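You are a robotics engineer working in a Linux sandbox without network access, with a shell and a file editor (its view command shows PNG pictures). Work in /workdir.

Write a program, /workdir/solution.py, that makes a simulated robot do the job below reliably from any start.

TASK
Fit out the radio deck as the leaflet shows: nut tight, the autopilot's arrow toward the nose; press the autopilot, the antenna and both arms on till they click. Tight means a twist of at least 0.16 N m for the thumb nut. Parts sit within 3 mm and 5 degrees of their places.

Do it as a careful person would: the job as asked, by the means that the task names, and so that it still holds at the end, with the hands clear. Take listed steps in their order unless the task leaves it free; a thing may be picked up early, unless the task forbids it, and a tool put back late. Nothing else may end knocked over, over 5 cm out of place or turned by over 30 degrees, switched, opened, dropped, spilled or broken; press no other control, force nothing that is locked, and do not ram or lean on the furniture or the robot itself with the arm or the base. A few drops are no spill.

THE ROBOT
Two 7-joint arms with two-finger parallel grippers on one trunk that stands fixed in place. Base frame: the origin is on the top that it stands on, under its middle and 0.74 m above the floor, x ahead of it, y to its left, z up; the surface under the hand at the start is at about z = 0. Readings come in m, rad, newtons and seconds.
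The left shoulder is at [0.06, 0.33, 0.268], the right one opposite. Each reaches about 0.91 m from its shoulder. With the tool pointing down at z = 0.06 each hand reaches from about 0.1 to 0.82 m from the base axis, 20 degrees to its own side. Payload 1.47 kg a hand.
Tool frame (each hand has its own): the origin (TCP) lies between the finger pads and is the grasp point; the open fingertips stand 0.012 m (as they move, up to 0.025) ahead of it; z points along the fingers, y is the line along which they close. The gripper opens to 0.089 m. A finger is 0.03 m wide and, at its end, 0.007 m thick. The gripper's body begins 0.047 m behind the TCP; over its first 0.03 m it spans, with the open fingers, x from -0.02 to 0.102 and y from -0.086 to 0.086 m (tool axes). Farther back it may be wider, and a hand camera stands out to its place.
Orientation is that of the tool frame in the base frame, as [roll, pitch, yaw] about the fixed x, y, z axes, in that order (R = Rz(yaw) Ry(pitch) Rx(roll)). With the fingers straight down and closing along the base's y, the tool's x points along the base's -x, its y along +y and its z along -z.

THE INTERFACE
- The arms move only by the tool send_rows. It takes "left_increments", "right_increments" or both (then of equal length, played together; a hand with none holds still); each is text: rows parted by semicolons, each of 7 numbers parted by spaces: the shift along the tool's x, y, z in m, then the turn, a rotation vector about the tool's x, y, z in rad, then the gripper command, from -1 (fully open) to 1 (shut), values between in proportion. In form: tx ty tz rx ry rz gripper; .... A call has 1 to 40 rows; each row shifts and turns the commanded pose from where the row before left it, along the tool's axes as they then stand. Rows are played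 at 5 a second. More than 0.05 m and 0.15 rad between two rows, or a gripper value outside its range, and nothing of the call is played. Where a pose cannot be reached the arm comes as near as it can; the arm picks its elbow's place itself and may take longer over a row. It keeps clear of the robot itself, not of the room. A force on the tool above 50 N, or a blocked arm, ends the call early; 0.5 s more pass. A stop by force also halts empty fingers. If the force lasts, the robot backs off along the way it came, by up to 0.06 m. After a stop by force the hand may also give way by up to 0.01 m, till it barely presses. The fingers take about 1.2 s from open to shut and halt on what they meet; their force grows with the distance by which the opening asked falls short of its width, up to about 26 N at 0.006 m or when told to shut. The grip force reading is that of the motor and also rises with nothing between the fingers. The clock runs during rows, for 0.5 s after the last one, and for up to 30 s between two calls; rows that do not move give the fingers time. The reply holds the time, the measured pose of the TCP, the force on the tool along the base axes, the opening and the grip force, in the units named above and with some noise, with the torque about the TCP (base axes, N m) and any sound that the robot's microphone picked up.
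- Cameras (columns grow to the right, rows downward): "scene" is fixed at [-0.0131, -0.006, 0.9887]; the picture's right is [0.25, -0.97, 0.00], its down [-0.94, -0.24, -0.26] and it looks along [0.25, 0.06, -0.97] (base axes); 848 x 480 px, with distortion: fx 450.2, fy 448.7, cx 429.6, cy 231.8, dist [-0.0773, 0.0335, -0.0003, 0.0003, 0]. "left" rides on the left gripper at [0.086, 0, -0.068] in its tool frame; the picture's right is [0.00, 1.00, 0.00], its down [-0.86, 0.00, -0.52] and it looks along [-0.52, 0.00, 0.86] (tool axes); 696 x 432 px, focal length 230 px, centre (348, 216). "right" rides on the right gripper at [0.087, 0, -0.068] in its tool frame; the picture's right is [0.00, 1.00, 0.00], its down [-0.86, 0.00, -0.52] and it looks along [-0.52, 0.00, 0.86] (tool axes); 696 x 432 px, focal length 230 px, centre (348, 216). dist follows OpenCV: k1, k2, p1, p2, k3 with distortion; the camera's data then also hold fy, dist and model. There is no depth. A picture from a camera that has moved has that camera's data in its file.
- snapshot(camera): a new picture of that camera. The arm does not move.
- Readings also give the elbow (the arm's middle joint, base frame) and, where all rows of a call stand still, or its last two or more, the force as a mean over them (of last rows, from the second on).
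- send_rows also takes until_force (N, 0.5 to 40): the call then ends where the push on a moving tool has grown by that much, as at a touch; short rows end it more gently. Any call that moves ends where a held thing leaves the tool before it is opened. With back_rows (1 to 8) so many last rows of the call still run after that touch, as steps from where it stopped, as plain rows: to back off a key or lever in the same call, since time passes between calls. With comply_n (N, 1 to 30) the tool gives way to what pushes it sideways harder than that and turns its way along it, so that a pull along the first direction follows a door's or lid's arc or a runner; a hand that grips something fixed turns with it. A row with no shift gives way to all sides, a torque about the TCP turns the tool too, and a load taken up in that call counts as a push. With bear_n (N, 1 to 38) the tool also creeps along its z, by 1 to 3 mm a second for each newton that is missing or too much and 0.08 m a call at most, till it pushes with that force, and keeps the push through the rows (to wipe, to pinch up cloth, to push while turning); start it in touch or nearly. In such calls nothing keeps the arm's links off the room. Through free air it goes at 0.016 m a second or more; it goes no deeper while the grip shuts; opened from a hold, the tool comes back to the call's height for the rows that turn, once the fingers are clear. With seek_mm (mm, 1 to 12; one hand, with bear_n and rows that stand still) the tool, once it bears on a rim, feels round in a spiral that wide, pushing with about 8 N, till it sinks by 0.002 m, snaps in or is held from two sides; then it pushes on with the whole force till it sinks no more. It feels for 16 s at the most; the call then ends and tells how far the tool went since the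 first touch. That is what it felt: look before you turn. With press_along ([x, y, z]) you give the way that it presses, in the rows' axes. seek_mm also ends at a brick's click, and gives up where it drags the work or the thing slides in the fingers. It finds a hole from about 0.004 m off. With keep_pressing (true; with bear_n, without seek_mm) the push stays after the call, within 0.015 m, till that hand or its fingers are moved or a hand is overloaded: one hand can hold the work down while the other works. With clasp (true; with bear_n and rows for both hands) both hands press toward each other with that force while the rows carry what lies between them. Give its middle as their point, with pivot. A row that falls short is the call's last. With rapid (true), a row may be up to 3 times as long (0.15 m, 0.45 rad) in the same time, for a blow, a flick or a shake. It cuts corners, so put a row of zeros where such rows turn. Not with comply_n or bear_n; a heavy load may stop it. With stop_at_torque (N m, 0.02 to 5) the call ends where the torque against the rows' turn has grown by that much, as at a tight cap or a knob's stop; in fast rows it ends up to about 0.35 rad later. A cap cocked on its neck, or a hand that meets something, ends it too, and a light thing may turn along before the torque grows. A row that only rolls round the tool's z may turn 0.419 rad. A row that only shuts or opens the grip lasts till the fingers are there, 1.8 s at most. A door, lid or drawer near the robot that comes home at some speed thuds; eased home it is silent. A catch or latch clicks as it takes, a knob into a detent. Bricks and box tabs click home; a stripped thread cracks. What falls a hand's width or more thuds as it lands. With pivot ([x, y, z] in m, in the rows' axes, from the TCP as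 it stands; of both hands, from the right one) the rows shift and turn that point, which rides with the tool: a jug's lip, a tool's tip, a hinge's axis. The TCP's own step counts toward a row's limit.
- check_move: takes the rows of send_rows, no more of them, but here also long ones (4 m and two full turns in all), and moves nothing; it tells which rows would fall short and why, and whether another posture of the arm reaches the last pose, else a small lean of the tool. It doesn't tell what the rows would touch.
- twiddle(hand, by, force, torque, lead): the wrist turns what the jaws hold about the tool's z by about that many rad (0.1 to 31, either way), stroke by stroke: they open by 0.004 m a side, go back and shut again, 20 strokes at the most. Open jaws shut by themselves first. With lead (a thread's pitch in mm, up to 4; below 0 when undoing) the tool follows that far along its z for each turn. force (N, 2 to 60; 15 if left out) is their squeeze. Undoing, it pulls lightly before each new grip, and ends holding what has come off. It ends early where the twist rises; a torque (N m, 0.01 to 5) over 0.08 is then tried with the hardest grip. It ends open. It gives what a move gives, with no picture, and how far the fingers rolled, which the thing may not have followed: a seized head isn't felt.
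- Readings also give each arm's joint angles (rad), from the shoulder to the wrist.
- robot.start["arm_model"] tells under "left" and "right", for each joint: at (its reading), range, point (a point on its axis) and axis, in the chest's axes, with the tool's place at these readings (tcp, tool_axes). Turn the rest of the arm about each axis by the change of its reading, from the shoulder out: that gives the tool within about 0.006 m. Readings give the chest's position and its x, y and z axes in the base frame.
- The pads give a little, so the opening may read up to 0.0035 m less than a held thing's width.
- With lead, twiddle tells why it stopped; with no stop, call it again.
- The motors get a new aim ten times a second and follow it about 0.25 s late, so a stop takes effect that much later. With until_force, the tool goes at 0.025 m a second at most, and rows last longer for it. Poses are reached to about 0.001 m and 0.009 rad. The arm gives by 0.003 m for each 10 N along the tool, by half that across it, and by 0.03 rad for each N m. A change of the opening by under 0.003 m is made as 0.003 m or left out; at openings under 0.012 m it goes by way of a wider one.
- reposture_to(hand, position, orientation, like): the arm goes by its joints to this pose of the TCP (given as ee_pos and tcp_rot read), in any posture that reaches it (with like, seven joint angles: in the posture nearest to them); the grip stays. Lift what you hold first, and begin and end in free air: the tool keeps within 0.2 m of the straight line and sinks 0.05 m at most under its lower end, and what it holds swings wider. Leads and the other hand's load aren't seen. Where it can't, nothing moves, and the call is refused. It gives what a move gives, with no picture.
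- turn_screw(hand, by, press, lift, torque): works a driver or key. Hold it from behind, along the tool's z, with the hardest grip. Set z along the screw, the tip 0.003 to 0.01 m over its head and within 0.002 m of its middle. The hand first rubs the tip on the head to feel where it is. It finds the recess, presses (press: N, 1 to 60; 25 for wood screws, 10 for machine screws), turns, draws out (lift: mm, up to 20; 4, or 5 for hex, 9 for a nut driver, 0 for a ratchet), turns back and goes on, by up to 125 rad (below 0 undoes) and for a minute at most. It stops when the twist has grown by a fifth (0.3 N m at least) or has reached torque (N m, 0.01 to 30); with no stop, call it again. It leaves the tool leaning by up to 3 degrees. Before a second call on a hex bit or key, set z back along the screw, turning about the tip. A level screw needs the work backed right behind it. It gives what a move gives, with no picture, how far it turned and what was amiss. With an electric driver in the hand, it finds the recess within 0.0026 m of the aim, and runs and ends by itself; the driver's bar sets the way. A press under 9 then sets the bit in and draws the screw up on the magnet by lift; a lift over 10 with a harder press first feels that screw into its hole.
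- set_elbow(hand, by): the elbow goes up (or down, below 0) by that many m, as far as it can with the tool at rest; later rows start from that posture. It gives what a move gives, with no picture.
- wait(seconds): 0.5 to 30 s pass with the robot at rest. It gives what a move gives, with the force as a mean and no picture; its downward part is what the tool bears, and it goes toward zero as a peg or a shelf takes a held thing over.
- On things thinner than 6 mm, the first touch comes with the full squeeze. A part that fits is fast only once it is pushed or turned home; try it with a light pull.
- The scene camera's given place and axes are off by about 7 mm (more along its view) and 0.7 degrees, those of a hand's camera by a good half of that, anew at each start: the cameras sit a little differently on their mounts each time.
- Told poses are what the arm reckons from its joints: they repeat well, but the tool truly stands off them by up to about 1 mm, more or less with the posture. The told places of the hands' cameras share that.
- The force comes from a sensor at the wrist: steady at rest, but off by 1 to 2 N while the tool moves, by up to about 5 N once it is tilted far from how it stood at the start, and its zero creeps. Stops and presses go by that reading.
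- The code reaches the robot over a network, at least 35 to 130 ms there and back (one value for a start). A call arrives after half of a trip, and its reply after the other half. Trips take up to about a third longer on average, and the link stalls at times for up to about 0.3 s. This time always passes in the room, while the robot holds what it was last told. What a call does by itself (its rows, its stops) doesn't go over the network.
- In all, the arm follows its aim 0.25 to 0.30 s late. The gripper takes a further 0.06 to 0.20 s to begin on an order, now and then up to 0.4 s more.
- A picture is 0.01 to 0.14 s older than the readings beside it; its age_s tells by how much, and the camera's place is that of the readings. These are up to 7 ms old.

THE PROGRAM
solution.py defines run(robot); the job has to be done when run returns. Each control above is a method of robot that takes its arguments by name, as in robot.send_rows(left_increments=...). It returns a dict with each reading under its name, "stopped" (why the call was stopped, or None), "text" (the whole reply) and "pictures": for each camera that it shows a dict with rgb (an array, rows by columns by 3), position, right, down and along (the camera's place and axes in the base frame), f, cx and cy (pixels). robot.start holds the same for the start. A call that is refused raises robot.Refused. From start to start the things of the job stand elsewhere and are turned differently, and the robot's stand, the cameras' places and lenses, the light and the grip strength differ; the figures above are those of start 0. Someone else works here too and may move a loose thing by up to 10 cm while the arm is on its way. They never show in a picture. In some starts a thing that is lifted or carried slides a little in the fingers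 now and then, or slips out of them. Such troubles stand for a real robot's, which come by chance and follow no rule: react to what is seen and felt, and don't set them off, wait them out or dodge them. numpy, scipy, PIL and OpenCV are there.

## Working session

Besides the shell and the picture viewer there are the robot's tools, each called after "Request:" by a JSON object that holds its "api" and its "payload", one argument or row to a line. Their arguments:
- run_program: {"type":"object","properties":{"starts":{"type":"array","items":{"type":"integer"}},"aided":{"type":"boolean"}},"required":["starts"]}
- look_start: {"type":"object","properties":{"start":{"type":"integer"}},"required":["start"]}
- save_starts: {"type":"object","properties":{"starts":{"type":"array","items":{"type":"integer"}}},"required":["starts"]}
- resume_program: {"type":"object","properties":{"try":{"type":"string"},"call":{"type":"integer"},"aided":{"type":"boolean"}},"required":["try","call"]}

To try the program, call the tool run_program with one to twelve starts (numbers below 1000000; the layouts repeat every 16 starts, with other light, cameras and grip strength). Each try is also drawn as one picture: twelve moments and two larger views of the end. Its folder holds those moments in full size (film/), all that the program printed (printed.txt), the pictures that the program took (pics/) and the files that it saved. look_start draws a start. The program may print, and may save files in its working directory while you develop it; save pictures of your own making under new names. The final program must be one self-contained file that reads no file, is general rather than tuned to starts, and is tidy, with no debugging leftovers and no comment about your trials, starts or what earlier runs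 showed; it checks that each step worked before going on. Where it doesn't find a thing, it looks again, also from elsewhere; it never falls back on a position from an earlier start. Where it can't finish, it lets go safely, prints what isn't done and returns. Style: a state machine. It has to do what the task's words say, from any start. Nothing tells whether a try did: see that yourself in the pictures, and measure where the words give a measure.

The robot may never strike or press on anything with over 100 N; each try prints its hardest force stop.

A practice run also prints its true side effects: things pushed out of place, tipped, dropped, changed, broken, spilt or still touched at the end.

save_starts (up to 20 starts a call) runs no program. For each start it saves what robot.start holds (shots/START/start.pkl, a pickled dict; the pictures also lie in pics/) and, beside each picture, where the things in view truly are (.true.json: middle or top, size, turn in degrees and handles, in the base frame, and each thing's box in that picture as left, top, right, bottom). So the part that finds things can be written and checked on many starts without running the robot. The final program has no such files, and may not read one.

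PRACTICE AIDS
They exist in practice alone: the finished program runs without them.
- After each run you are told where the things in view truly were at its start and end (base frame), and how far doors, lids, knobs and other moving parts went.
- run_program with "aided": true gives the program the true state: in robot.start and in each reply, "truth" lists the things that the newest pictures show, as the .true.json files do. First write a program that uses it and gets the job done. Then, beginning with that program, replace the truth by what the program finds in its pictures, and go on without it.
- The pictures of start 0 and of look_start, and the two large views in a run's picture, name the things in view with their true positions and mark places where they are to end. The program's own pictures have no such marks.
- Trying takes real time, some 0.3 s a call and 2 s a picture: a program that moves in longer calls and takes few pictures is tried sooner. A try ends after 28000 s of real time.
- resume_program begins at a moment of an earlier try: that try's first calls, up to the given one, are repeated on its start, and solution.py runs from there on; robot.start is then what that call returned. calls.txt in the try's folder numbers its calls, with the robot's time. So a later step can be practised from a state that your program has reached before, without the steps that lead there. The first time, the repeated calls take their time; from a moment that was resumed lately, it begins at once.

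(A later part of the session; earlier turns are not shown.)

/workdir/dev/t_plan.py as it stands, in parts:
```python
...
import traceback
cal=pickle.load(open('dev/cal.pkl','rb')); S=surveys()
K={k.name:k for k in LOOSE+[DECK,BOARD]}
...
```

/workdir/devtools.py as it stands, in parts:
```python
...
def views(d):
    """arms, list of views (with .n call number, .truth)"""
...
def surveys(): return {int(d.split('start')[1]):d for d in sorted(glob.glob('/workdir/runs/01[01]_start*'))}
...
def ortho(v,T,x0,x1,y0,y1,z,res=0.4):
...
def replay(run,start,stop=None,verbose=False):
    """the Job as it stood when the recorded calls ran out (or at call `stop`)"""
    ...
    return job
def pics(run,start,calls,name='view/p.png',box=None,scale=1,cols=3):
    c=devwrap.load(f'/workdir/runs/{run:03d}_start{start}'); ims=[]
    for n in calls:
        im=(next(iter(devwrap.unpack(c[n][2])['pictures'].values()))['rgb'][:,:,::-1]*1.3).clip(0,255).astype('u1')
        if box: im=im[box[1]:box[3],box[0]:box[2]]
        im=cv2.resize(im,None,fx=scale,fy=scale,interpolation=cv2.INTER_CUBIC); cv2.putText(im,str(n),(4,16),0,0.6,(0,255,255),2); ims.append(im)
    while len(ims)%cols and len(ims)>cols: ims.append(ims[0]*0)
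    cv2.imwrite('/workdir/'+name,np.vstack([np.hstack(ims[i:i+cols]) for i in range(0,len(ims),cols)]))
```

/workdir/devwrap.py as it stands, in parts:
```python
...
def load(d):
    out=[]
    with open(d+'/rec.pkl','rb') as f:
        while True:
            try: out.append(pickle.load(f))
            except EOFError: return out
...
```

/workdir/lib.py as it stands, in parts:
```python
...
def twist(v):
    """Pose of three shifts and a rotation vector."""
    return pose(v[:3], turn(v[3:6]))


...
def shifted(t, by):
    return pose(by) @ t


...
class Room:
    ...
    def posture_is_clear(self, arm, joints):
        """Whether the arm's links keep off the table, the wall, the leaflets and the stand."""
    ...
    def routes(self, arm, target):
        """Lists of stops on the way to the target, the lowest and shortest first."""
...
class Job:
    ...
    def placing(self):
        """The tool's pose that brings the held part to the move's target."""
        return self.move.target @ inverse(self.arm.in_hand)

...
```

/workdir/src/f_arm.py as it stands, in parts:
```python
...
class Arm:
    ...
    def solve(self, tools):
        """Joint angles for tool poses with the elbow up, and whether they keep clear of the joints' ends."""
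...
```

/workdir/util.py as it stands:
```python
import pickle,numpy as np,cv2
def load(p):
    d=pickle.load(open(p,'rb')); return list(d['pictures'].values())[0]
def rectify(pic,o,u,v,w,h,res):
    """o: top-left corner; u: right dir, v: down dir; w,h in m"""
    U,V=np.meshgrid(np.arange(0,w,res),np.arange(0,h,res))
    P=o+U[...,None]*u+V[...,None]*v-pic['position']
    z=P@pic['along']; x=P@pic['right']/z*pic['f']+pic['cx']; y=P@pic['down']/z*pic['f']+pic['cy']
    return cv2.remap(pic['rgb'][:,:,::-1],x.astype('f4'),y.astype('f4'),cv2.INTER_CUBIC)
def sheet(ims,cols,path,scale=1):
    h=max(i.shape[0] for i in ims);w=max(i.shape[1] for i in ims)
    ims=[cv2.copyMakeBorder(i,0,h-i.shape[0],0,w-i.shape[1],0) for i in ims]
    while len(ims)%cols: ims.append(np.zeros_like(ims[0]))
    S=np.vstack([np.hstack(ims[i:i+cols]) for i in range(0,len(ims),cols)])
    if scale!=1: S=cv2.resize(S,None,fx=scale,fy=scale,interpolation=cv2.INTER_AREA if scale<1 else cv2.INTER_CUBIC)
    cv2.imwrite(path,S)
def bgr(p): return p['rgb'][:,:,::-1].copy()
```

View /workdir/runs/018_start4/film.png

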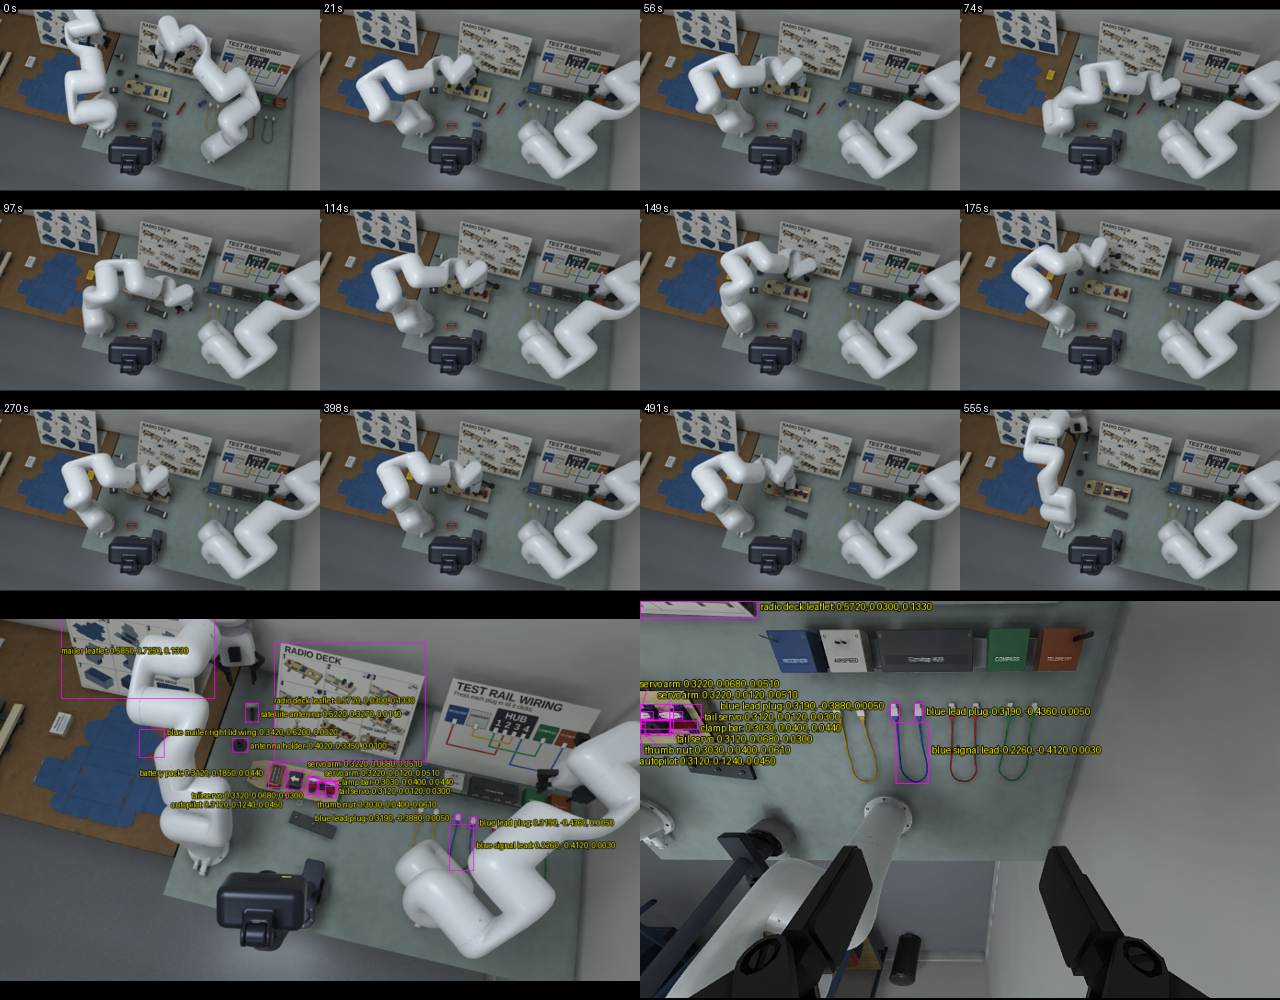

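```bash
cd /workdir && cat > dev/x.py <<'EOF'
from devtools import *
cal=pickle.load(open('dev/cal.pkl','rb')); S=surveys(); ims=[]
for s in (4,8):
    arms,V=views(S[s]); arms['left'].mount_error=twist(cal[s][0][:6])
    ims.append(ortho(V[7],cal[s][1],100,480,130,520,0,0.9))
cv2.imwrite('view/p.png',np.hstack(ims))
for run,st,n in((18,6,70),(18,8,72)):
    job=replay(run,st,n); room,arm=job.room,job.left
    T=shifted(job.placing(),Z*0.05); print(arm.joints,arm.solve(T))
    for r in list(room.routes(arm,T))[::3]:
        j,g=arm.solve(r); J=np.vstack([np.linspace(a,b,20) for a,b in zip([arm.joints,*j],j)]); print(g.astype(int),''.join(map(str,room.posture_is_clear(arm,J).astype(int))))
EOF
./py dev/x.py; W=200 ./lg 18 5 "STEP rear servo" 70 | grep "move\|loose\|in hand\|TROUBLE\|snap\|set down"; grep -n "snap left" runs/018_start5/log.txt | sed -n '17,30p' | tr '\n' ' '; W=220 ./lg 18 6 "STEP antenna" 70 | grep -v " rp " | sed -n '10,44p'
```

```text
replay ended: end 70
[ 1.063 -0.831 -0.017  3.032 -0.253  1.419 -0.396] (array([[ 1.0255,  0.1995,  0.    ,  2.1187, -0.2698,  1.2944, -0.4094]]), array([ True]))
[1] 11111111111111111111
[1 1] 1111111111111111111111111111111111111111
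[1 1 1 1] 11111111111111111111111111111111111111111111111111111111111111111111111111111111
[1 1] 1111111111111111111111111111111111111111
[1 1 1 1] 11111111111111111111111111111111111111111111111111111111111111111111111111111111
[1 1] 1111111111111111111111111111111111111111
[1 1 1 1] 11111111111111111111111111111111111111111111111111111111111111111111111111111111
replay ended: end 72
[ 0.899 -0.592  0.058  2.897  0.15   1.353  0.155] (array([[ 0.7146, -0.0388,  0.    ,  2.4291, -0.4246,  1.1506, -0.5999]]), array([ True]))
[1] 11111111111111111111
[1 1] 1111111111111111111111111111111111111111
[1 1 1 1] 11111111111111111111111111111111111111111111111111111111111111111111111111111111
[1 1] 1111111111111111111111111111111111111111
[1 1 1 1] 11111111111111111111111111111111111111111111111111111111111111111111111111111111
[1 1] 1111111111111111111111111111111111111111
[1 1 1 1] 11111111111111111111111111111111111111111111111111111111111111111111111111111111
move left 1.7 final tip [ 6.   0.  28.4] z [ 0.  0. -1.] 0.02 0.006 0.003 [0. 0. 0.]
  loose * [ 1.2  0.2 -1.1] [-1.2  0.8  1.4] sup 0.48 agr 0.16 px 3428 share 1.00 sd [0.9 0.4 0.7]
  loose  [5.1 0.6 2.4] [ 0.2 30.9  0.1] sup 0.63 agr 0.47 px 3154 share 1.00 sd [0.8 0.4 0.8]
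  loose  [5.6 0.5 4.7] [ 0.5 24.4  0.2] sup 0.71 agr 0.52 px 3107 share 1.00 sd [0.5 0.3 0.6]
  loose  [5.3 0.4 6.6] [ 0.4 26.4  0.4] sup 0.79 agr 0.55 px 3006 share 1.00 sd [0.4 0.3 0.6]
  loose  [7.2 0.4 1.3] [ 0.  20.9 -0.2] sup 0.46 agr 0.44 px 3349 share 1.00 sd [0.6 0.4 1. ]
  loose  [8.4 0.4 9.6] [  0.3 -11.7  -0.1] sup 0.58 agr 0.44 px 3094 share 0.99 sd [0.5 0.5 0.8]
  loose  [9.6 0.2 4.8] [-0.3  9.9  0.5] sup 0.52 agr 0.37 px 3331 share 1.00 sd [0.9 0.5 0.9]
in hand [ 1.3  0.7 -1. ] [-0.   0.   0.1] sup 0.42 agr 0.17 px 3401 share 0.99 sd [0.4 0.2 0.4]
TROUBLE it is not made out between the fingers
  loose * [ 0.7  0.2 -0.7] [-1.2  0.9  1.5] sup 0.48 agr 0.16 px 3392 share 1.00 sd [0.9 0.4 0.8]
  loose  [6.6 0.5 2.6] [ 0.3 28.3  0.1] sup 0.61 agr 0.49 px 3221 share 1.00 sd [0.6 0.3 0.7]
  loose  [5.7 0.5 4.7] [ 0.6 24.5  0.1] sup 0.77 agr 0.52 px 3108 share 1.00 sd [0.6 0.3 0.6]
  loose  [5.3 0.4 6.6] [ 0.5 26.5  0.4] sup 0.75 agr 0.54 px 3011 share 1.00 sd [0.5 0.3 0.6]
  loose  [ 8.3  0.1 10. ] [  0.4 -11.8   0.9] sup 0.64 agr 0.45 px 3081 share 1.00 sd [0.5 0.4 0.8]
  loose  [4.3 0.5 9.5] [ 0.4 33.7 -0. ] sup 0.77 agr 0.57 px 2841 share 1.00 sd [0.5 0.4 0.7]
  loose  [9.7 0.1 4.8] [-0.2  9.9  0.6] sup 0.52 agr 0.36 px 3352 share 1.00 sd [0.8 0.5 0.9]
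in hand [ 0.7  0.6 -0.6] [-0.   0.   0.1] sup 0.45 agr 0.16 px 3383 share 0.99 sd [0.4 0.3 0.4]
TROUBLE it is not made out between the fingers
  loose * [5.8 0.7 5. ] [ 0.6 30.6 -0.3] sup 0.88 agr 0.49 px 3060 share 1.00 sd [0.4 0.3 0.5]
  loose  [3.9 0.7 8.2] [ 0.4 26.3 -0.4] sup 0.79 agr 0.50 px 2919 share 1.00 sd [0.5 0.2 0.6]
  loose  [3.4 0.4 8.9] [ 0.  26.3  0.4] sup 0.76 agr 0.50 px 2901 share 1.00 sd [0.4 0.4 0.6]
set down height -0.3
move left 1.7 final tip [ 6.   0.  28.4] z [ 0.  0. -1.] 0.02 0.006 0.003 [0. 0. 0.]
  loose * [-0.5  0.8  0.4] [ 0.2  0.1 -0.2] sup 0.83 agr 0.00 px 3259 share 0.99 sd [0.5 0.3 0.5]
in hand [-0.6  0.9  0.5] [ 0.  -0.  -0.1] sup 0.79 agr 0.00 px 3258 share 0.99 sd [0.3 0.2 0.4]
  loose * [ 0.8  0.1 -0.8] [-0.   0.4 -0. ] sup 0.78 agr 0.15 px 3314 share 0.98 sd [0.5 0.2 0.6]
in hand [ 0.8  0.1 -0.9] [-0.   0.1 -0. ] sup 0.78 agr 0.15 px 3315 share 0.98 sd [0.3 0.2 0.4]
110:  #47 snap left 115:  #50 snap left 120:  #53 snap left 136:  #56 snap left 153:  #59 snap left 167:  #66 snap left 170:  #68 snap left 175:  #71 snap left 180:  #74 snap left 185:  #76 snap left 200:  #83 snap left 209:  #86 snap left 219:  #90 snap left 222:  #92 snap left   loose * [-0.   0.5  2.2] [ 0.6 -3.1 -0.1] sup 0.95 agr 0.26 px 2996 share 0.96 sd [0.5 0.2 0.6]
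  #229 sr l n=5 {'until_force': 6} t=519.3 p=[0.1991, 0.025, 0.0669] f=[0.3, 0.0, 0.3] w=0.0139
  #230 sr l n=11 {'until_force': 2.5} t=521.8 p=[0.1994, 0.0243, 0.0533] f=[0.3, 0.2, 0.9] w=0.0139 stopped in row 9 (left hand): TOUCH
set down height 0.1
  #231 sr l t=522.8 p=[0.1993, 0.0243, 0.0533] f=[0.4, 0.0, 0.5] w=0.026
  #232 sr l t=524.7 p=[0.1983, 0.0299, 0.1406] f=[0.3, -0.1, 0.2] w=0.026
move left 4.2 final tip [ 3.5  0.  46.4] z [ 0.7071  0.     -0.7071] 0.042 0.006 0.003 [0. 0. 0.]
  #234 sr l t=530.5 p=[0.2883, 0.0491, 0.1156] f=[0.3, 0.0, 0.5] w=0.0539
hover [ 0.7  2.2 -0. ] [-0.  0.  4.] sup 0.69 agr 0.23 px 1348 share 1.00 sd [0.3 0.4 0.4]
  #236 sr l t=532.1 p=[0.3163, 0.06, 0.1447] f=[0.3, 0.1, -0.1] w=0.0539
move left 4.2 final tip [-3.5  0.  46.4] z [-0.7071  0.     -0.7071] 0.042 0.006 0.003 [0. 0. 0.]
  #238 sr l t=534.7 p=[0.2855, 0.0605, 0.1146] f=[0.4, -0.2, 0.4] w=0.0539
hover [-0.3  0.7 -0. ] [ 0.  -0.   0.4] sup 0.61 agr 0.27 px 1377 share 1.00 sd [0.3 0.4 0.4]
  #240 sr l n=8 {'until_force': 6} t=538.9 p=[0.2348, 0.0395, 0.0605] f=[0.7, -0.2, 0.3] w=0.0539
hover [-0.1  0.3  0. ] [ 0.  -0.  -1.1] sup 0.70 agr 0.28 px 2408 share 1.00 sd [0.2 0.2 0.4]
  #242 sr l n=4 {'until_force': 6} t=541.5 p=[0.2175, 0.0312, 0.0416] f=[-1.3, 2.2, 1.5] w=0.0539 stopped in row 4 (left hand): TOUCH
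TROUBLE the hand met something on its way down
  #243 sr l t=543.5 p=[0.2851, 0.0602, 0.1156] f=[0.3, -0.2, -0.2] w=0.0539
move left 7.2 final tip [-3.5  0.  46.4] z [-0.7071  0.     -0.7071] 0.042 0.006 0.003 [0. 0. 0.]
  #245 sr l t=546.4 p=[0.2855, 0.0601, 0.1151] f=[0.4, -0.1, 0.4] w=0.0539
hover [ 0.4 -0.  -0. ] [ 0.  -0.   1.2] sup 0.61 agr 0.27 px 1363 share 1.00 sd [0.3 0.4 0.4]
  #247 sr l n=8 {'until_force': 6} t=550.6 p=[0.235, 0.0403, 0.0608] f=[0.3, -0.4, 0.2] w=0.0539
hover [-0.3 -0.2  0. ] [-0.  -0.  -0.9] sup 0.71 agr 0.29 px 2380 share 1.00 sd [0.2 0.2 0.4]
  #249 sr l n=4 {'until_force': 6} t=553.3 p=[0.2185, 0.0307, 0.0417] f=[-0.1, 0.8, 1.2] w=0.0539 stopped in row 4 (left hand): TOUCH
TROUBLE the hand met something on its way down
  #250 sr l t=555.4 p=[0.2855, 0.0606, 0.1154] f=[0.2, 0.0, 0.1] w=0.0539
move left 9.0 [0.1593 0.0274 0.0042] tip [ 3.   0.  49.9] z [1. 0. 0.] 0.042 0.006 0.006 [0. 0. 0.]
  #255 sr l t=565.9 p=[0.1992, 0.0227, 0.1151] f=[0.7, 0.0, 0.6] w=0.0539
hover [-1.7  1.5  0. ] [-0.  -0.   0.2] sup 0.68 agr 0.37 px 1907 share 1.00 sd [0.4 0.5 0.4]
  #257 sr l n=4 {'until_force': 6} t=568.5 p=[0.1973, 0.0245, 0.0791] f=[0.3, 0.0, 0.6] w=0.0539
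hover [-1.2  3.4 -0.1] [ 0.   0.  -3.7] sup 1.00 agr 0.41 px 2832 share 1.00 sd [0.3 0.2 0.3]
  #259 sr l n=4 {'until_force': 6} t=571.1 p=[0.1972, 0.0248, 0.0414] f=[0.5, 0.0, 0.3] w=0.0539
  #260 sr l t=573.0 p=[0.1973, 0.0246, 0.0416] f=[0.6, -0.2, 0.4] w=0.0415
  #262 sr l t=575.2 p=[0.1973, 0.0254, 0.1269] f=[0.5, -0.2, -0.2] w=0.0415
  loose * [-0.5  0.2  0. ] [ 0.1 -0.1  0.6] sup 0.90 agr 0.30 px 4808 share 1.00 sd [0.4 0.2 0.5]
```

View /workdir/view/p.png

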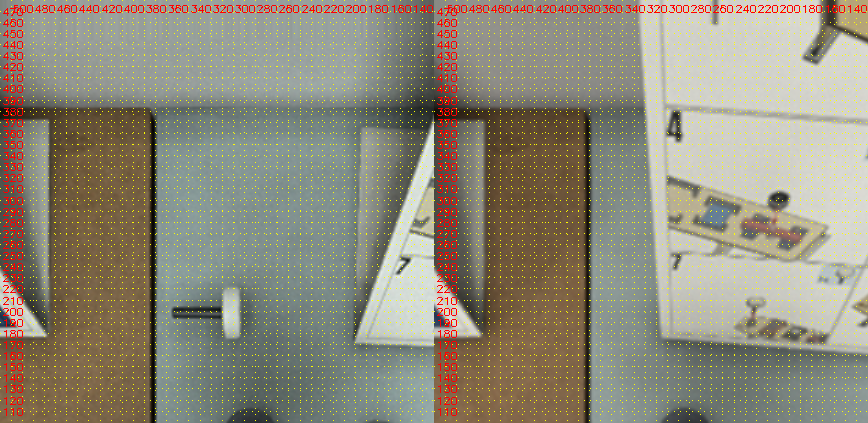

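```bash
cd /workdir && wc -l src/*.py
```

```text
   10 src/a_head.py
  193 src/b_geom.py
  182 src/c_things.py
  120 src/d_view.py
  121 src/e_edges.py
  170 src/f_arm.py
  153 src/g_find.py
  151 src/h_room.py
  208 src/i_plan.py
  130 src/j_eyes.py
  385 src/k_job.py
 1823 total
```

```bash
cd /workdir && cat src/a_head.py src/b_geom.py src/c_things.py
```

```text
import contextlib
import functools
import re
import warnings

import cv2
import numpy as np
from scipy import ndimage
from scipy.spatial.transform import Rotation

# ---------------------------------------------------------------- geometry

X, Y, Z = np.eye(3)
rad = np.radians


def unit(v):
    return np.asarray(v, float) / np.linalg.norm(v)


def skew(v):
    return np.array([[0, -v[2], v[1]], [v[2], 0, -v[0]], [-v[1], v[0], 0]])


def turn(vector):
    """Rotation matrix of a rotation vector."""
    angle = np.linalg.norm(vector)
    if angle < 1e-12:
        return np.eye(3)
    k = skew(np.asarray(vector) / angle)
    return np.eye(3) + np.sin(angle) * k + (1 - np.cos(angle)) * k @ k


def turn_vector(matrix):
    return Rotation.from_matrix(matrix).as_rotvec()


def pose(place=(0, 0, 0), axes=None):
    t = np.eye(4)
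    t[:3, 3] = place
    if axes is not None:
        t[:3, :3] = axes
    return t


def flat_pose(x, y, yaw, z=0.0):
    return pose((x, y, z), turn(Z * yaw))


def twist(v):
    """Pose of three shifts and a rotation vector."""
    return pose(v[:3], turn(v[3:6]))


def inverse(t):
    return pose(-t[:3, :3].T @ t[:3, 3], t[:3, :3].T)


def apply(t, points):
    return np.asarray(points) @ t[:3, :3].T + t[:3, 3]


def shifted(t, by):
    return pose(by) @ t


def wrap(angle):
    return (angle + np.pi) % (2 * np.pi) - np.pi


def angle_between(a, b):
    return float(np.arccos(np.clip(unit(a) @ unit(b), -1, 1)))


def apart(a, b, point=(0, 0, 0)):
    """How far a point lies apart in two poses, and the angle between them."""
    return np.linalg.norm(apply(a, point) - apply(b, point)), np.linalg.norm(turn_vector(a[:3, :3].T @ b[:3, :3]))


def rectangle(sx, sy, cx=0.0, cy=0.0):
    return np.array([(-1, -1), (1, -1), (1, 1), (-1, 1)]) * (sx / 2, sy / 2) + (cx, cy)


def circle(diameter, cx=0.0, cy=0.0, sides=20):
    a = np.arange(sides) * 2 * np.pi / sides
    return np.c_[np.cos(a), np.sin(a)] * diameter / 2 * 1.008 + (cx, cy)


class Solid:
    """A convex body of one colour through outlines at given heights, in mm; a mark is a thin patch on a face."""

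    def __init__(self, colour, layers, axes=(0, 1, 2), mark=False):
        rings = np.array([np.c_[outline, np.full(len(outline), z)] for outline, z in layers]) / 1000
        self.rings = rings[:, :, np.argsort(axes)]
        self.colour, self.mark = colour, mark
        self.corners = self.rings.reshape(-1, 3)
        low, high = self.rings[:-1], self.rings[1:]
        sides = np.cross(np.roll(high, -1, 1) - low, high - np.roll(low, -1, 1))
        lids = [np.cross(r - r.mean(0), np.roll(r, -1, 0) - r.mean(0)).sum(0) for r in self.rings[[0, -1]]]
        normals = np.vstack([sides.reshape(-1, 3), lids])
        anchors = np.vstack([low.reshape(-1, 3), self.rings[[0, -1], 0]])
        normals *= np.sign(((anchors - self.corners.mean(0)) * normals).sum(1))[:, None]
        self.normals = normals / np.linalg.norm(normals, axis=1)[:, None]
        self.offsets = (self.normals * anchors).sum(1)
        count = self.rings.shape[1]
        walls = self.normals[:-2].reshape(-1, count, 3)
        bands = np.concatenate([np.tile(self.normals[-2], (1, count, 1)), walls, np.tile(self.normals[-1], (1, count, 1))])
        around = np.stack([self.rings, np.roll(self.rings, -1, 1), bands[:-1], bands[1:]], 2)
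        upright = np.stack([low, high, walls, np.roll(walls, 1, 1)], 2)
        self.edges = around[-1] if mark else np.concatenate([around, upright]).reshape(-1, 4, 3)


def prism(colour, outline, z0, z1, axes=(0, 1, 2)):
    return Solid(colour, [(outline, z0), (outline, z1)], axes)


def mark(colour, outline, z, side=1, axes=(0, 1, 2)):
    return Solid(colour, [(outline, z - 0.05 * side), (outline, z + 0.05 * side)], axes, mark=True)


def block(colour, sx, sy, profile, cx=0.0, cy=0.0):
    """A box whose profile lists heights and how far the walls are drawn in there."""
    return Solid(colour, [(rectangle(sx - 2 * k, sy - 2 * k, cx, cy), z) for z, k in profile])


def lathe(colour, profile, cx=0.0, cy=0.0, sides=20):
    """A round body whose profile lists heights and diameters."""
    return Solid(colour, [(circle(d, cx, cy, sides), z) for z, d in profile])


class Shape:
    """A union of convex solids."""

    def __init__(self, solids):
        self.solids = solids
        self.normals = np.vstack([s.normals for s in solids])
        self.offsets = np.concatenate([s.offsets for s in solids])
        counts = [len(s.offsets) for s in solids]
        self.first = np.cumsum([0] + counts[:-1])
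        self.colours = np.array([s.colour for s in solids])
        self.edges = np.concatenate([s.edges for s in solids])
        self.corners = np.vstack([s.corners for s in solids if not s.mark] or [solids[0].corners])
        self.middle = (self.corners.min(0) + self.corners.max(0)) / 2
        self.radius = np.linalg.norm(self.corners - self.middle, axis=1).max()
        self.centres = np.array([s.corners.mean(0) for s in solids])
        self.radii = np.array([np.linalg.norm(s.corners - c, axis=1).max() for s, c in zip(solids, self.centres)])

    def cast(self, eye, rays):
        """First hits of rays from the eye: the multiple of each ray, the colour and the normal there."""
        depth = np.full(len(rays), np.inf)
        colour = np.full(len(rays), NOTHING)
        normal = np.zeros((len(rays), 3))
        directions = rays / np.sqrt((rays ** 2).sum(1))[:, None]

        def passing(index, centre, radius):
            tangent = ((centre - eye) ** 2).sum() - radius ** 2
            return index[directions[index] @ (centre - eye) > np.sqrt(tangent)] if tangent > 0 else index

        near = passing(np.arange(len(rays)), self.middle, self.radius)
        for solid, centre, radius in zip(self.solids, self.centres, self.radii):
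            index = passing(near, centre, radius)
            if not len(index):
                continue
            slope = rays[index] @ solid.normals.T
            slope[slope == 0] = 1e-12
            t = (solid.offsets - solid.normals @ eye) / slope
            entries = np.where(slope < 0, t, -np.inf)
            enter = entries.max(1)
            hit = (enter < np.where(slope > 0, t, np.inf).min(1)) & (enter > 0) & (enter < depth[index])
            index = index[hit]
            depth[index], colour[index] = enter[hit], solid.colour
            normal[index] = solid.normals[entries[hit].argmax(1)]
        return depth, colour, normal

    def gap(self, points):
        """Distance of each point from the shape (a lower bound; below zero inside)."""
        heights = points @ self.normals.T - self.offsets
        return np.maximum.reduceat(heights, self.first, axis=1).min(1)

    def skin(self, spacing):
        """Evenly spread points on the outside, with their normals (as long as the area that each stands for) and colours."""
        low, high = self.corners.min(0), self.corners.max(0)
        counts = np.maximum(np.round((high - low) / spacing), 2).astype(int)
        cell, pieces = (high - low) / counts, []
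        for axis in range(3):
            lines = [[self.middle[k]] if k == axis else low[k] + cell[k] * (np.arange(counts[k]) + 0.5) for k in range(3)]
            grid = np.stack(np.meshgrid(*lines), -1).reshape(-1, 3)
            for side in (-50, 50):
                eye = self.middle + side * np.eye(3)[axis]
                depth, colour, normal = self.cast(eye, grid - eye)
                hit = np.isfinite(depth) & (np.abs(normal).argmax(1) == axis)
                area = cell.prod() / cell[axis] / np.abs(normal[hit, axis])
                pieces.append((eye + depth[hit, None] * (grid[hit] - eye), normal[hit] * area[:, None], colour[hit]))
        return [np.concatenate(column) for column in zip(*pieces)]

    def cloud(self):
        """Points on the faces and edges, dense enough to keep a finger out."""
        spacing = 0.015 if self.radius > 0.2 else 0.004
        lines = [np.linspace(a, b, int(2 * np.linalg.norm(b - a) / spacing) + 2)
                 for s in self.solids if not s.mark for a, b in s.edges[:, :2]]
        points = np.vstack([self.skin(spacing)[0], *lines])
        return points[np.unique(np.round(points / (0.35 * spacing)), axis=0, return_index=True)[1]]
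# ---------------------------------------------------------------- the things, in mm

# Each colour is told relative to the table's, in logarithms: brightness, red against blue and green against magenta.
NOTHING, UNKNOWN, TABLE, BROWN, PAPER, WOOD, CHAR, GREY, SKY, BLUE, RED, ORANGE, BLACK, WHITE, STEEL, GOLD = range(16)
TONES = np.array([  # mean, spread
    [(0, 0, 0), (9, 9, 9)], [(-1, 0, 0), (9, 9, 9)],
    [(-0.05, 0, 0), (0.22, 0.022, 0.01)], [(-0.3, 0.56, 0), (0.15, 0.05, 0.02)],
    [(0.25, 0.09, -0.03), (0.22, 0.03, 0.015)], [(0.15, 0.34, 0.04), (0.2, 0.045, 0.018)],
    [(-1.2, 0.15, 0), (0.4, 0.18, 0.04)], [(-0.65, -0.03, -0.05), (0.32, 0.04, 0.017)],
    [(-0.55, -0.85, -0.03), (0.2, 0.13, 0.035)], [(-0.75, -0.6, -0.1), (0.35, 0.17, 0.03)],
    [(-0.7, 1.15, -0.45), (0.45, 0.4, 0.15)], [(-0.45, 0.85, -0.08), (0.45, 0.27, 0.045)],
    [(-0.95, 0.01, -0.04), (0.38, 0.04, 0.02)], [(0.28, 0.055, -0.032), (0.28, 0.035, 0.015)],
    [(-0.05, 0.13, -0.02), (0.3, 0.09, 0.025)], [(-0.25, 0.65, 0.1), (0.4, 0.3, 0.1)]])
TONE_OF_LOGS = np.array([(1 / 3, 1, -0.5), (1 / 3, 0, 1), (1 / 3, -1, -0.5)], np.float32)
PALETTE = 125 * np.exp(TONES[:, 0] @ np.linalg.inv(TONE_OF_LOGS))

DECK_TOP = 34.7
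SLOTS, STUD_X, SPLINE_X, AUTOPILOT_Y, BATTERY_Y, SOCKET_Y = (28, -28), -9, 10, 84, 144, 202


def cradle(y, length, width, height):
    """Two U-shaped walls on the deck that face each other."""
    outlines = [rectangle(4, width, s * (length - 4) / 2, y) for s in (-1, 1)]
    outlines += [rectangle(15, 4, s * (length - 15) / 2, y + r * (width - 4) / 2) for s in (-1, 1) for r in (-1, 1)]
    return [prism(GREY, outline, DECK_TOP, DECK_TOP + height) for outline in outlines]


def deck_shape():
    """The origin lies on the table between the slots, y points to the nose and x to the splines' side."""
    top = DECK_TOP
    outline = np.array([(-48, -55), (48, -55), (48, 190), (34, 230), (-34, 230), (-48, 190)])
    plate = prism(CHAR, outline, top - 4.8, top - 0.1)
    plate.edges = plate.edges[:len(outline)]
    solids = [plate, mark(WOOD, outline, top - 0.1), prism(SKY, rectangle(44, 30, 0, AUTOPILOT_Y), top, top + 1.4),
              lathe(STEEL, [(top, 12), (top + 7.4, 12)], STUD_X), lathe(STEEL, [(top, 6), (top + 30.4, 6)], STUD_X, 0, 12),
              lathe(GREY, [(top, 25.7), (top + 2.3, 25.7)], 0, SOCKET_Y),
              lathe(GREY, [(top, 17.8), (top + 20.4, 17.8)], 0, SOCKET_Y), mark(BLACK, circle(10.1, 0, SOCKET_Y), top + 20.4)]
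    solids += [mark(CHAR, rectangle(40.7, 20.7, 0, y), top) for y in SLOTS]
    for y in (-52, 57, 180):
        for support in (prism(UNKNOWN, rectangle(128, 18, 0, y), 0, 3), prism(CHAR, rectangle(95, 6, 0, y), 3, top - 4.8)):
            support.edges = support.edges[:0]
            solids.append(support)
    return Shape(solids + cradle(AUTOPILOT_Y, 58.8, 44.8, 6.2) + cradle(BATTERY_Y, 79, 43, 8.2))


def fingertip(opening):
    """How far the fingertips stand ahead of the TCP, in m."""
    return np.interp(opening, [0.011, 0.022, 0.033, 0.04, 0.056, 0.071, 0.089],
                     [0.0247, 0.0246, 0.0239, 0.0232, 0.0209, 0.017, 0.0113])


def gripper_shape(opening):
    """What a hand's camera sees of its own gripper, in the tool's frame."""
    half, tip = opening * 500, fingertip(opening) * 1000

    def blade(x, end, r):
        return np.array([(-x, tip - 39), (x, tip - 39), (x, end - r), (x - r, end), (r - x, end), (-x, end - r)])

    layers = [(blade(14.8, tip - 0.5, 2), 0, 2), (blade(15.9, tip, 2), 2, 7.2), (blade(8.5, tip - 7, 4), 7.2, 14),
              (rectangle(30, 50, 0, tip - 62), 2, 42)]
    fingers = [prism(UNKNOWN, outline, s * (half + a), s * (half + b), (0, 2, 1)) for outline, a, b in layers for s in (-1, 1)]
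    return Shape(fingers + [prism(UNKNOWN, rectangle(66, 130), -120, -47)])


def servo_shape():
    label = mark(WHITE, rectangle(30, 17, 0, 14), -10, -1, (0, 2, 1))
    return Shape([block(BLUE, 40, 20, [(0, 1.4), (1.4, 0), (35.4, 0), (36.3, 0.9)]), prism(BLUE, rectangle(54, 19), 26.2, 28.7),
                  lathe(BLUE, [(36.3, 13), (38.3, 13)], SPLINE_X),
                  lathe(GOLD, [(38.3, 5.4), (44, 5.4), (44.8, 4)], SPLINE_X, 0, 12), label])


def bar_shape():
    lips = [block(RED, 4, 13, [(0, 0.8), (0.8, 0), (6, 0)], s * 41) for s in (-1, 1)]
    hole = circle(6.6, sides=12)
    return Shape([prism(RED, rectangle(86, 13), 6, 12.8), mark(CHAR, hole, 12.8), mark(CHAR, hole, 6, -1), *lips])


def nut_shape():
    return Shape([lathe(BLACK, [(0, 13), (0.6, 14), (9, 14)]), lathe(BLACK, [(9, 25.3), (20, 25.3)])])


def servo_arm_shape():
    plate = np.array([(-18, -3.5), (0, -6), (18, -3.5), (18, 3.5), (0, 6), (-18, 3.5)])
    return Shape([lathe(WHITE, [(0, 11), (0.5, 12), (6, 12)]), prism(WHITE, plate, 6, 10)])


def battery_shape():
    return Shape([block(ORANGE, 70, 34, [(0, 1.8), (1.8, 0), (18.2, 0), (20, 1.8)]), mark(GREY, rectangle(60, 27), 20)])


def autopilot_shape():
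    arrow = [mark(WHITE, np.array([(-11.3, 1.5), (11.3, 1.5), (0, 14.5)]), 17), mark(WHITE, rectangle(9, 15, 0, -6), 17)]
    return Shape([block(BLACK, 50, 36, [(0, 1.3), (1.3, 0), (15.7, 0), (17, 1.3)]), *arrow])


def antenna_shape():
    return Shape([lathe(BLACK, [(0, 7.6), (1, 9.6), (44, 9.6)], sides=12),
                  lathe(WHITE, [(44, 37.8), (45.6, 42), (54.2, 42), (57.7, 37.2)], sides=24)])


def strip_shape():
    pegs = [lathe(GREY, [(8, 9), (13.9, 9)], x, 0, 12) for x in (-54, 0, 54)]
    return Shape([prism(GREY, rectangle(144, 40), 0, 8), *pegs])


def holder_shape():
    return Shape([lathe(GREY, [(0, 48), (3, 48)], sides=24), lathe(GREY, [(3, 17), (19.5, 17)])])


def board_shape():
    """A leaflet that leans back; the origin is the middle of its foot and x points behind it."""
    return Shape([Solid(PAPER, [(rectangle(4, 420, 2), 0), (rectangle(4, 420, 137), 265)])])


class Kind:
    """A sort of thing.

    turns tells how often it looks the same in a turn about its z. downs are the directions that can point down while
    it lies on the table; a perch is a height at which it may be found upright but is not to be put. A pinch is two
    opposite flats for the jaws: the axis across them, their middle and the size of the box that they span.
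    """

    def __init__(self, name, shape, colour, turns=1, downs=((0, 0, -1),), pinches=(), perch=None):
        self.name, self.shape, self.colour = name, shape, colour
        self.symmetries = np.array([flat_pose(0, 0, 2 * np.pi * k / turns) for k in range(turns)])
        self.rests = [self.rest(down) for down in downs]
        self.stances = self.rests if perch is None else [pose(Z * perch / 1000), *self.rests]
        self.pinches = [(axis, np.array(middle) / 1000, np.array(size) / 1000) for axis, middle, size in pinches]
        self.skin = shape.skin(min(shape.radius / 7, 0.014))
        points, _, colours = self.skin
        self.anchor = points[colours == colour].mean(0)

    def rest(self, down):
        """The pose in which the thing lies on the table with that direction down."""
        across = np.cross(down, -Z)
        axes = turn((unit(across) if across.any() else Y) * angle_between(down, -Z))
        return pose(-Z * (self.shape.corners @ axes[2]).min(), axes)


class Thing:
    """One thing of a kind. Its pose is None while it is held or lost; then `near` is where to look for it first."""

    def __init__(self, kind, place=None):
        self.kind, self.shape, self.pose = kind, kind.shape, place
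        self.fixed, self.near = kind not in LOOSE, None

    @property
    def middle(self):
        return apply(self.pose, self.shape.middle)

    def lose(self, near):
        self.pose, self.near, self.fixed = None, near, False


FOOT, TOP, SIDES, ENDS = (0, 0, -1), (0, 0, 1), [(0, 1, 0), (0, -1, 0)], [(1, 0, 0), (-1, 0, 0)]
DECK = Kind('deck', deck_shape(), WOOD)
BOARD = Kind('leaflet', board_shape(), PAPER)
STRIP = Kind('peg strip', strip_shape(), GREY, 2)
HOLDER = Kind('antenna holder', holder_shape(), GREY, 24)
SERVO = Kind('servo', servo_shape(), BLUE, 1, [FOOT, *SIDES, (25, 0, -7), (-25, 0, -7), (-8.5, 0, 27)],
             [(1, (0, 0, 18.4), (38, 20, 34)), (0, (0, 0, 27.45), (54, 18, 2))])
BAR = Kind('clamp bar', bar_shape(), RED, 2, [FOOT, SIDES[0], ENDS[0], TOP],
           [(1, (0, 0, 9.4), (84, 13, 6)), (2, (0, 0, 9.4), (76, 12, 6.8))])
NUT = Kind('thumb nut', nut_shape(), BLACK, 24, [FOOT, ENDS[0], (9, 0, -5.3), TOP],
           [(1, (0, 0, 14.5), (2, 25.3, 10)), (2, (0, 0, 10), (10, 10, 20))])
SERVO_ARM = Kind('servo arm', servo_arm_shape(), WHITE, 2, [FOOT, TOP, (0.14, 1, 0), (-0.14, 1, 0)],
                 [(1, (0, 0, 5.2), (2, 12, 9.2)), (0, (0, 0, 8), (36, 6.5, 3.5))], perch=14)
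BATTERY = Kind('battery', battery_shape(), ORANGE, 2, [FOOT, SIDES[0], ENDS[0], TOP],
               [(1, (0, 0, 10), (68, 34, 16.4)), (0, (0, 0, 10), (70, 32, 16.4))])
AUTOPILOT = Kind('autopilot', autopilot_shape(), BLACK, 1, [FOOT, *SIDES, *ENDS, TOP],
                 [(1, (0, 0, 8.5), (48, 36, 14.4)), (0, (0, 0, 8.5), (50, 34, 14.4))])
ANTENNA = Kind('antenna', antenna_shape(), WHITE, 24, [ENDS[0], (45, 0, -16.8), TOP],
               [(1, (0, 0, 49.9), (2, 42, 8.6)), (2, (12, 0, 50.85), (12, 16, 13.7))], perch=0)
LOOSE = [STRIP, BATTERY, BAR, SERVO, SERVO, ANTENNA, AUTOPILOT, HOLDER, SERVO_ARM, SERVO_ARM, NUT]


def stand_shape(shoulders):
    """The arms' bases and the camera's mast."""
    solids = [lathe(UNKNOWN, [(0, 70), (900, 70)], sides=12), lathe(UNKNOWN, [(0, 120), (45, 120)], sides=12)]
    for x, y, z in np.array(shoulders) * 1000:
        solids += [lathe(UNKNOWN, [(0, 130), (15, 130)], x, y, 12), lathe(UNKNOWN, [(0, 100), (z, 100)], x, y, 12)]
    return Shape(solids)
```

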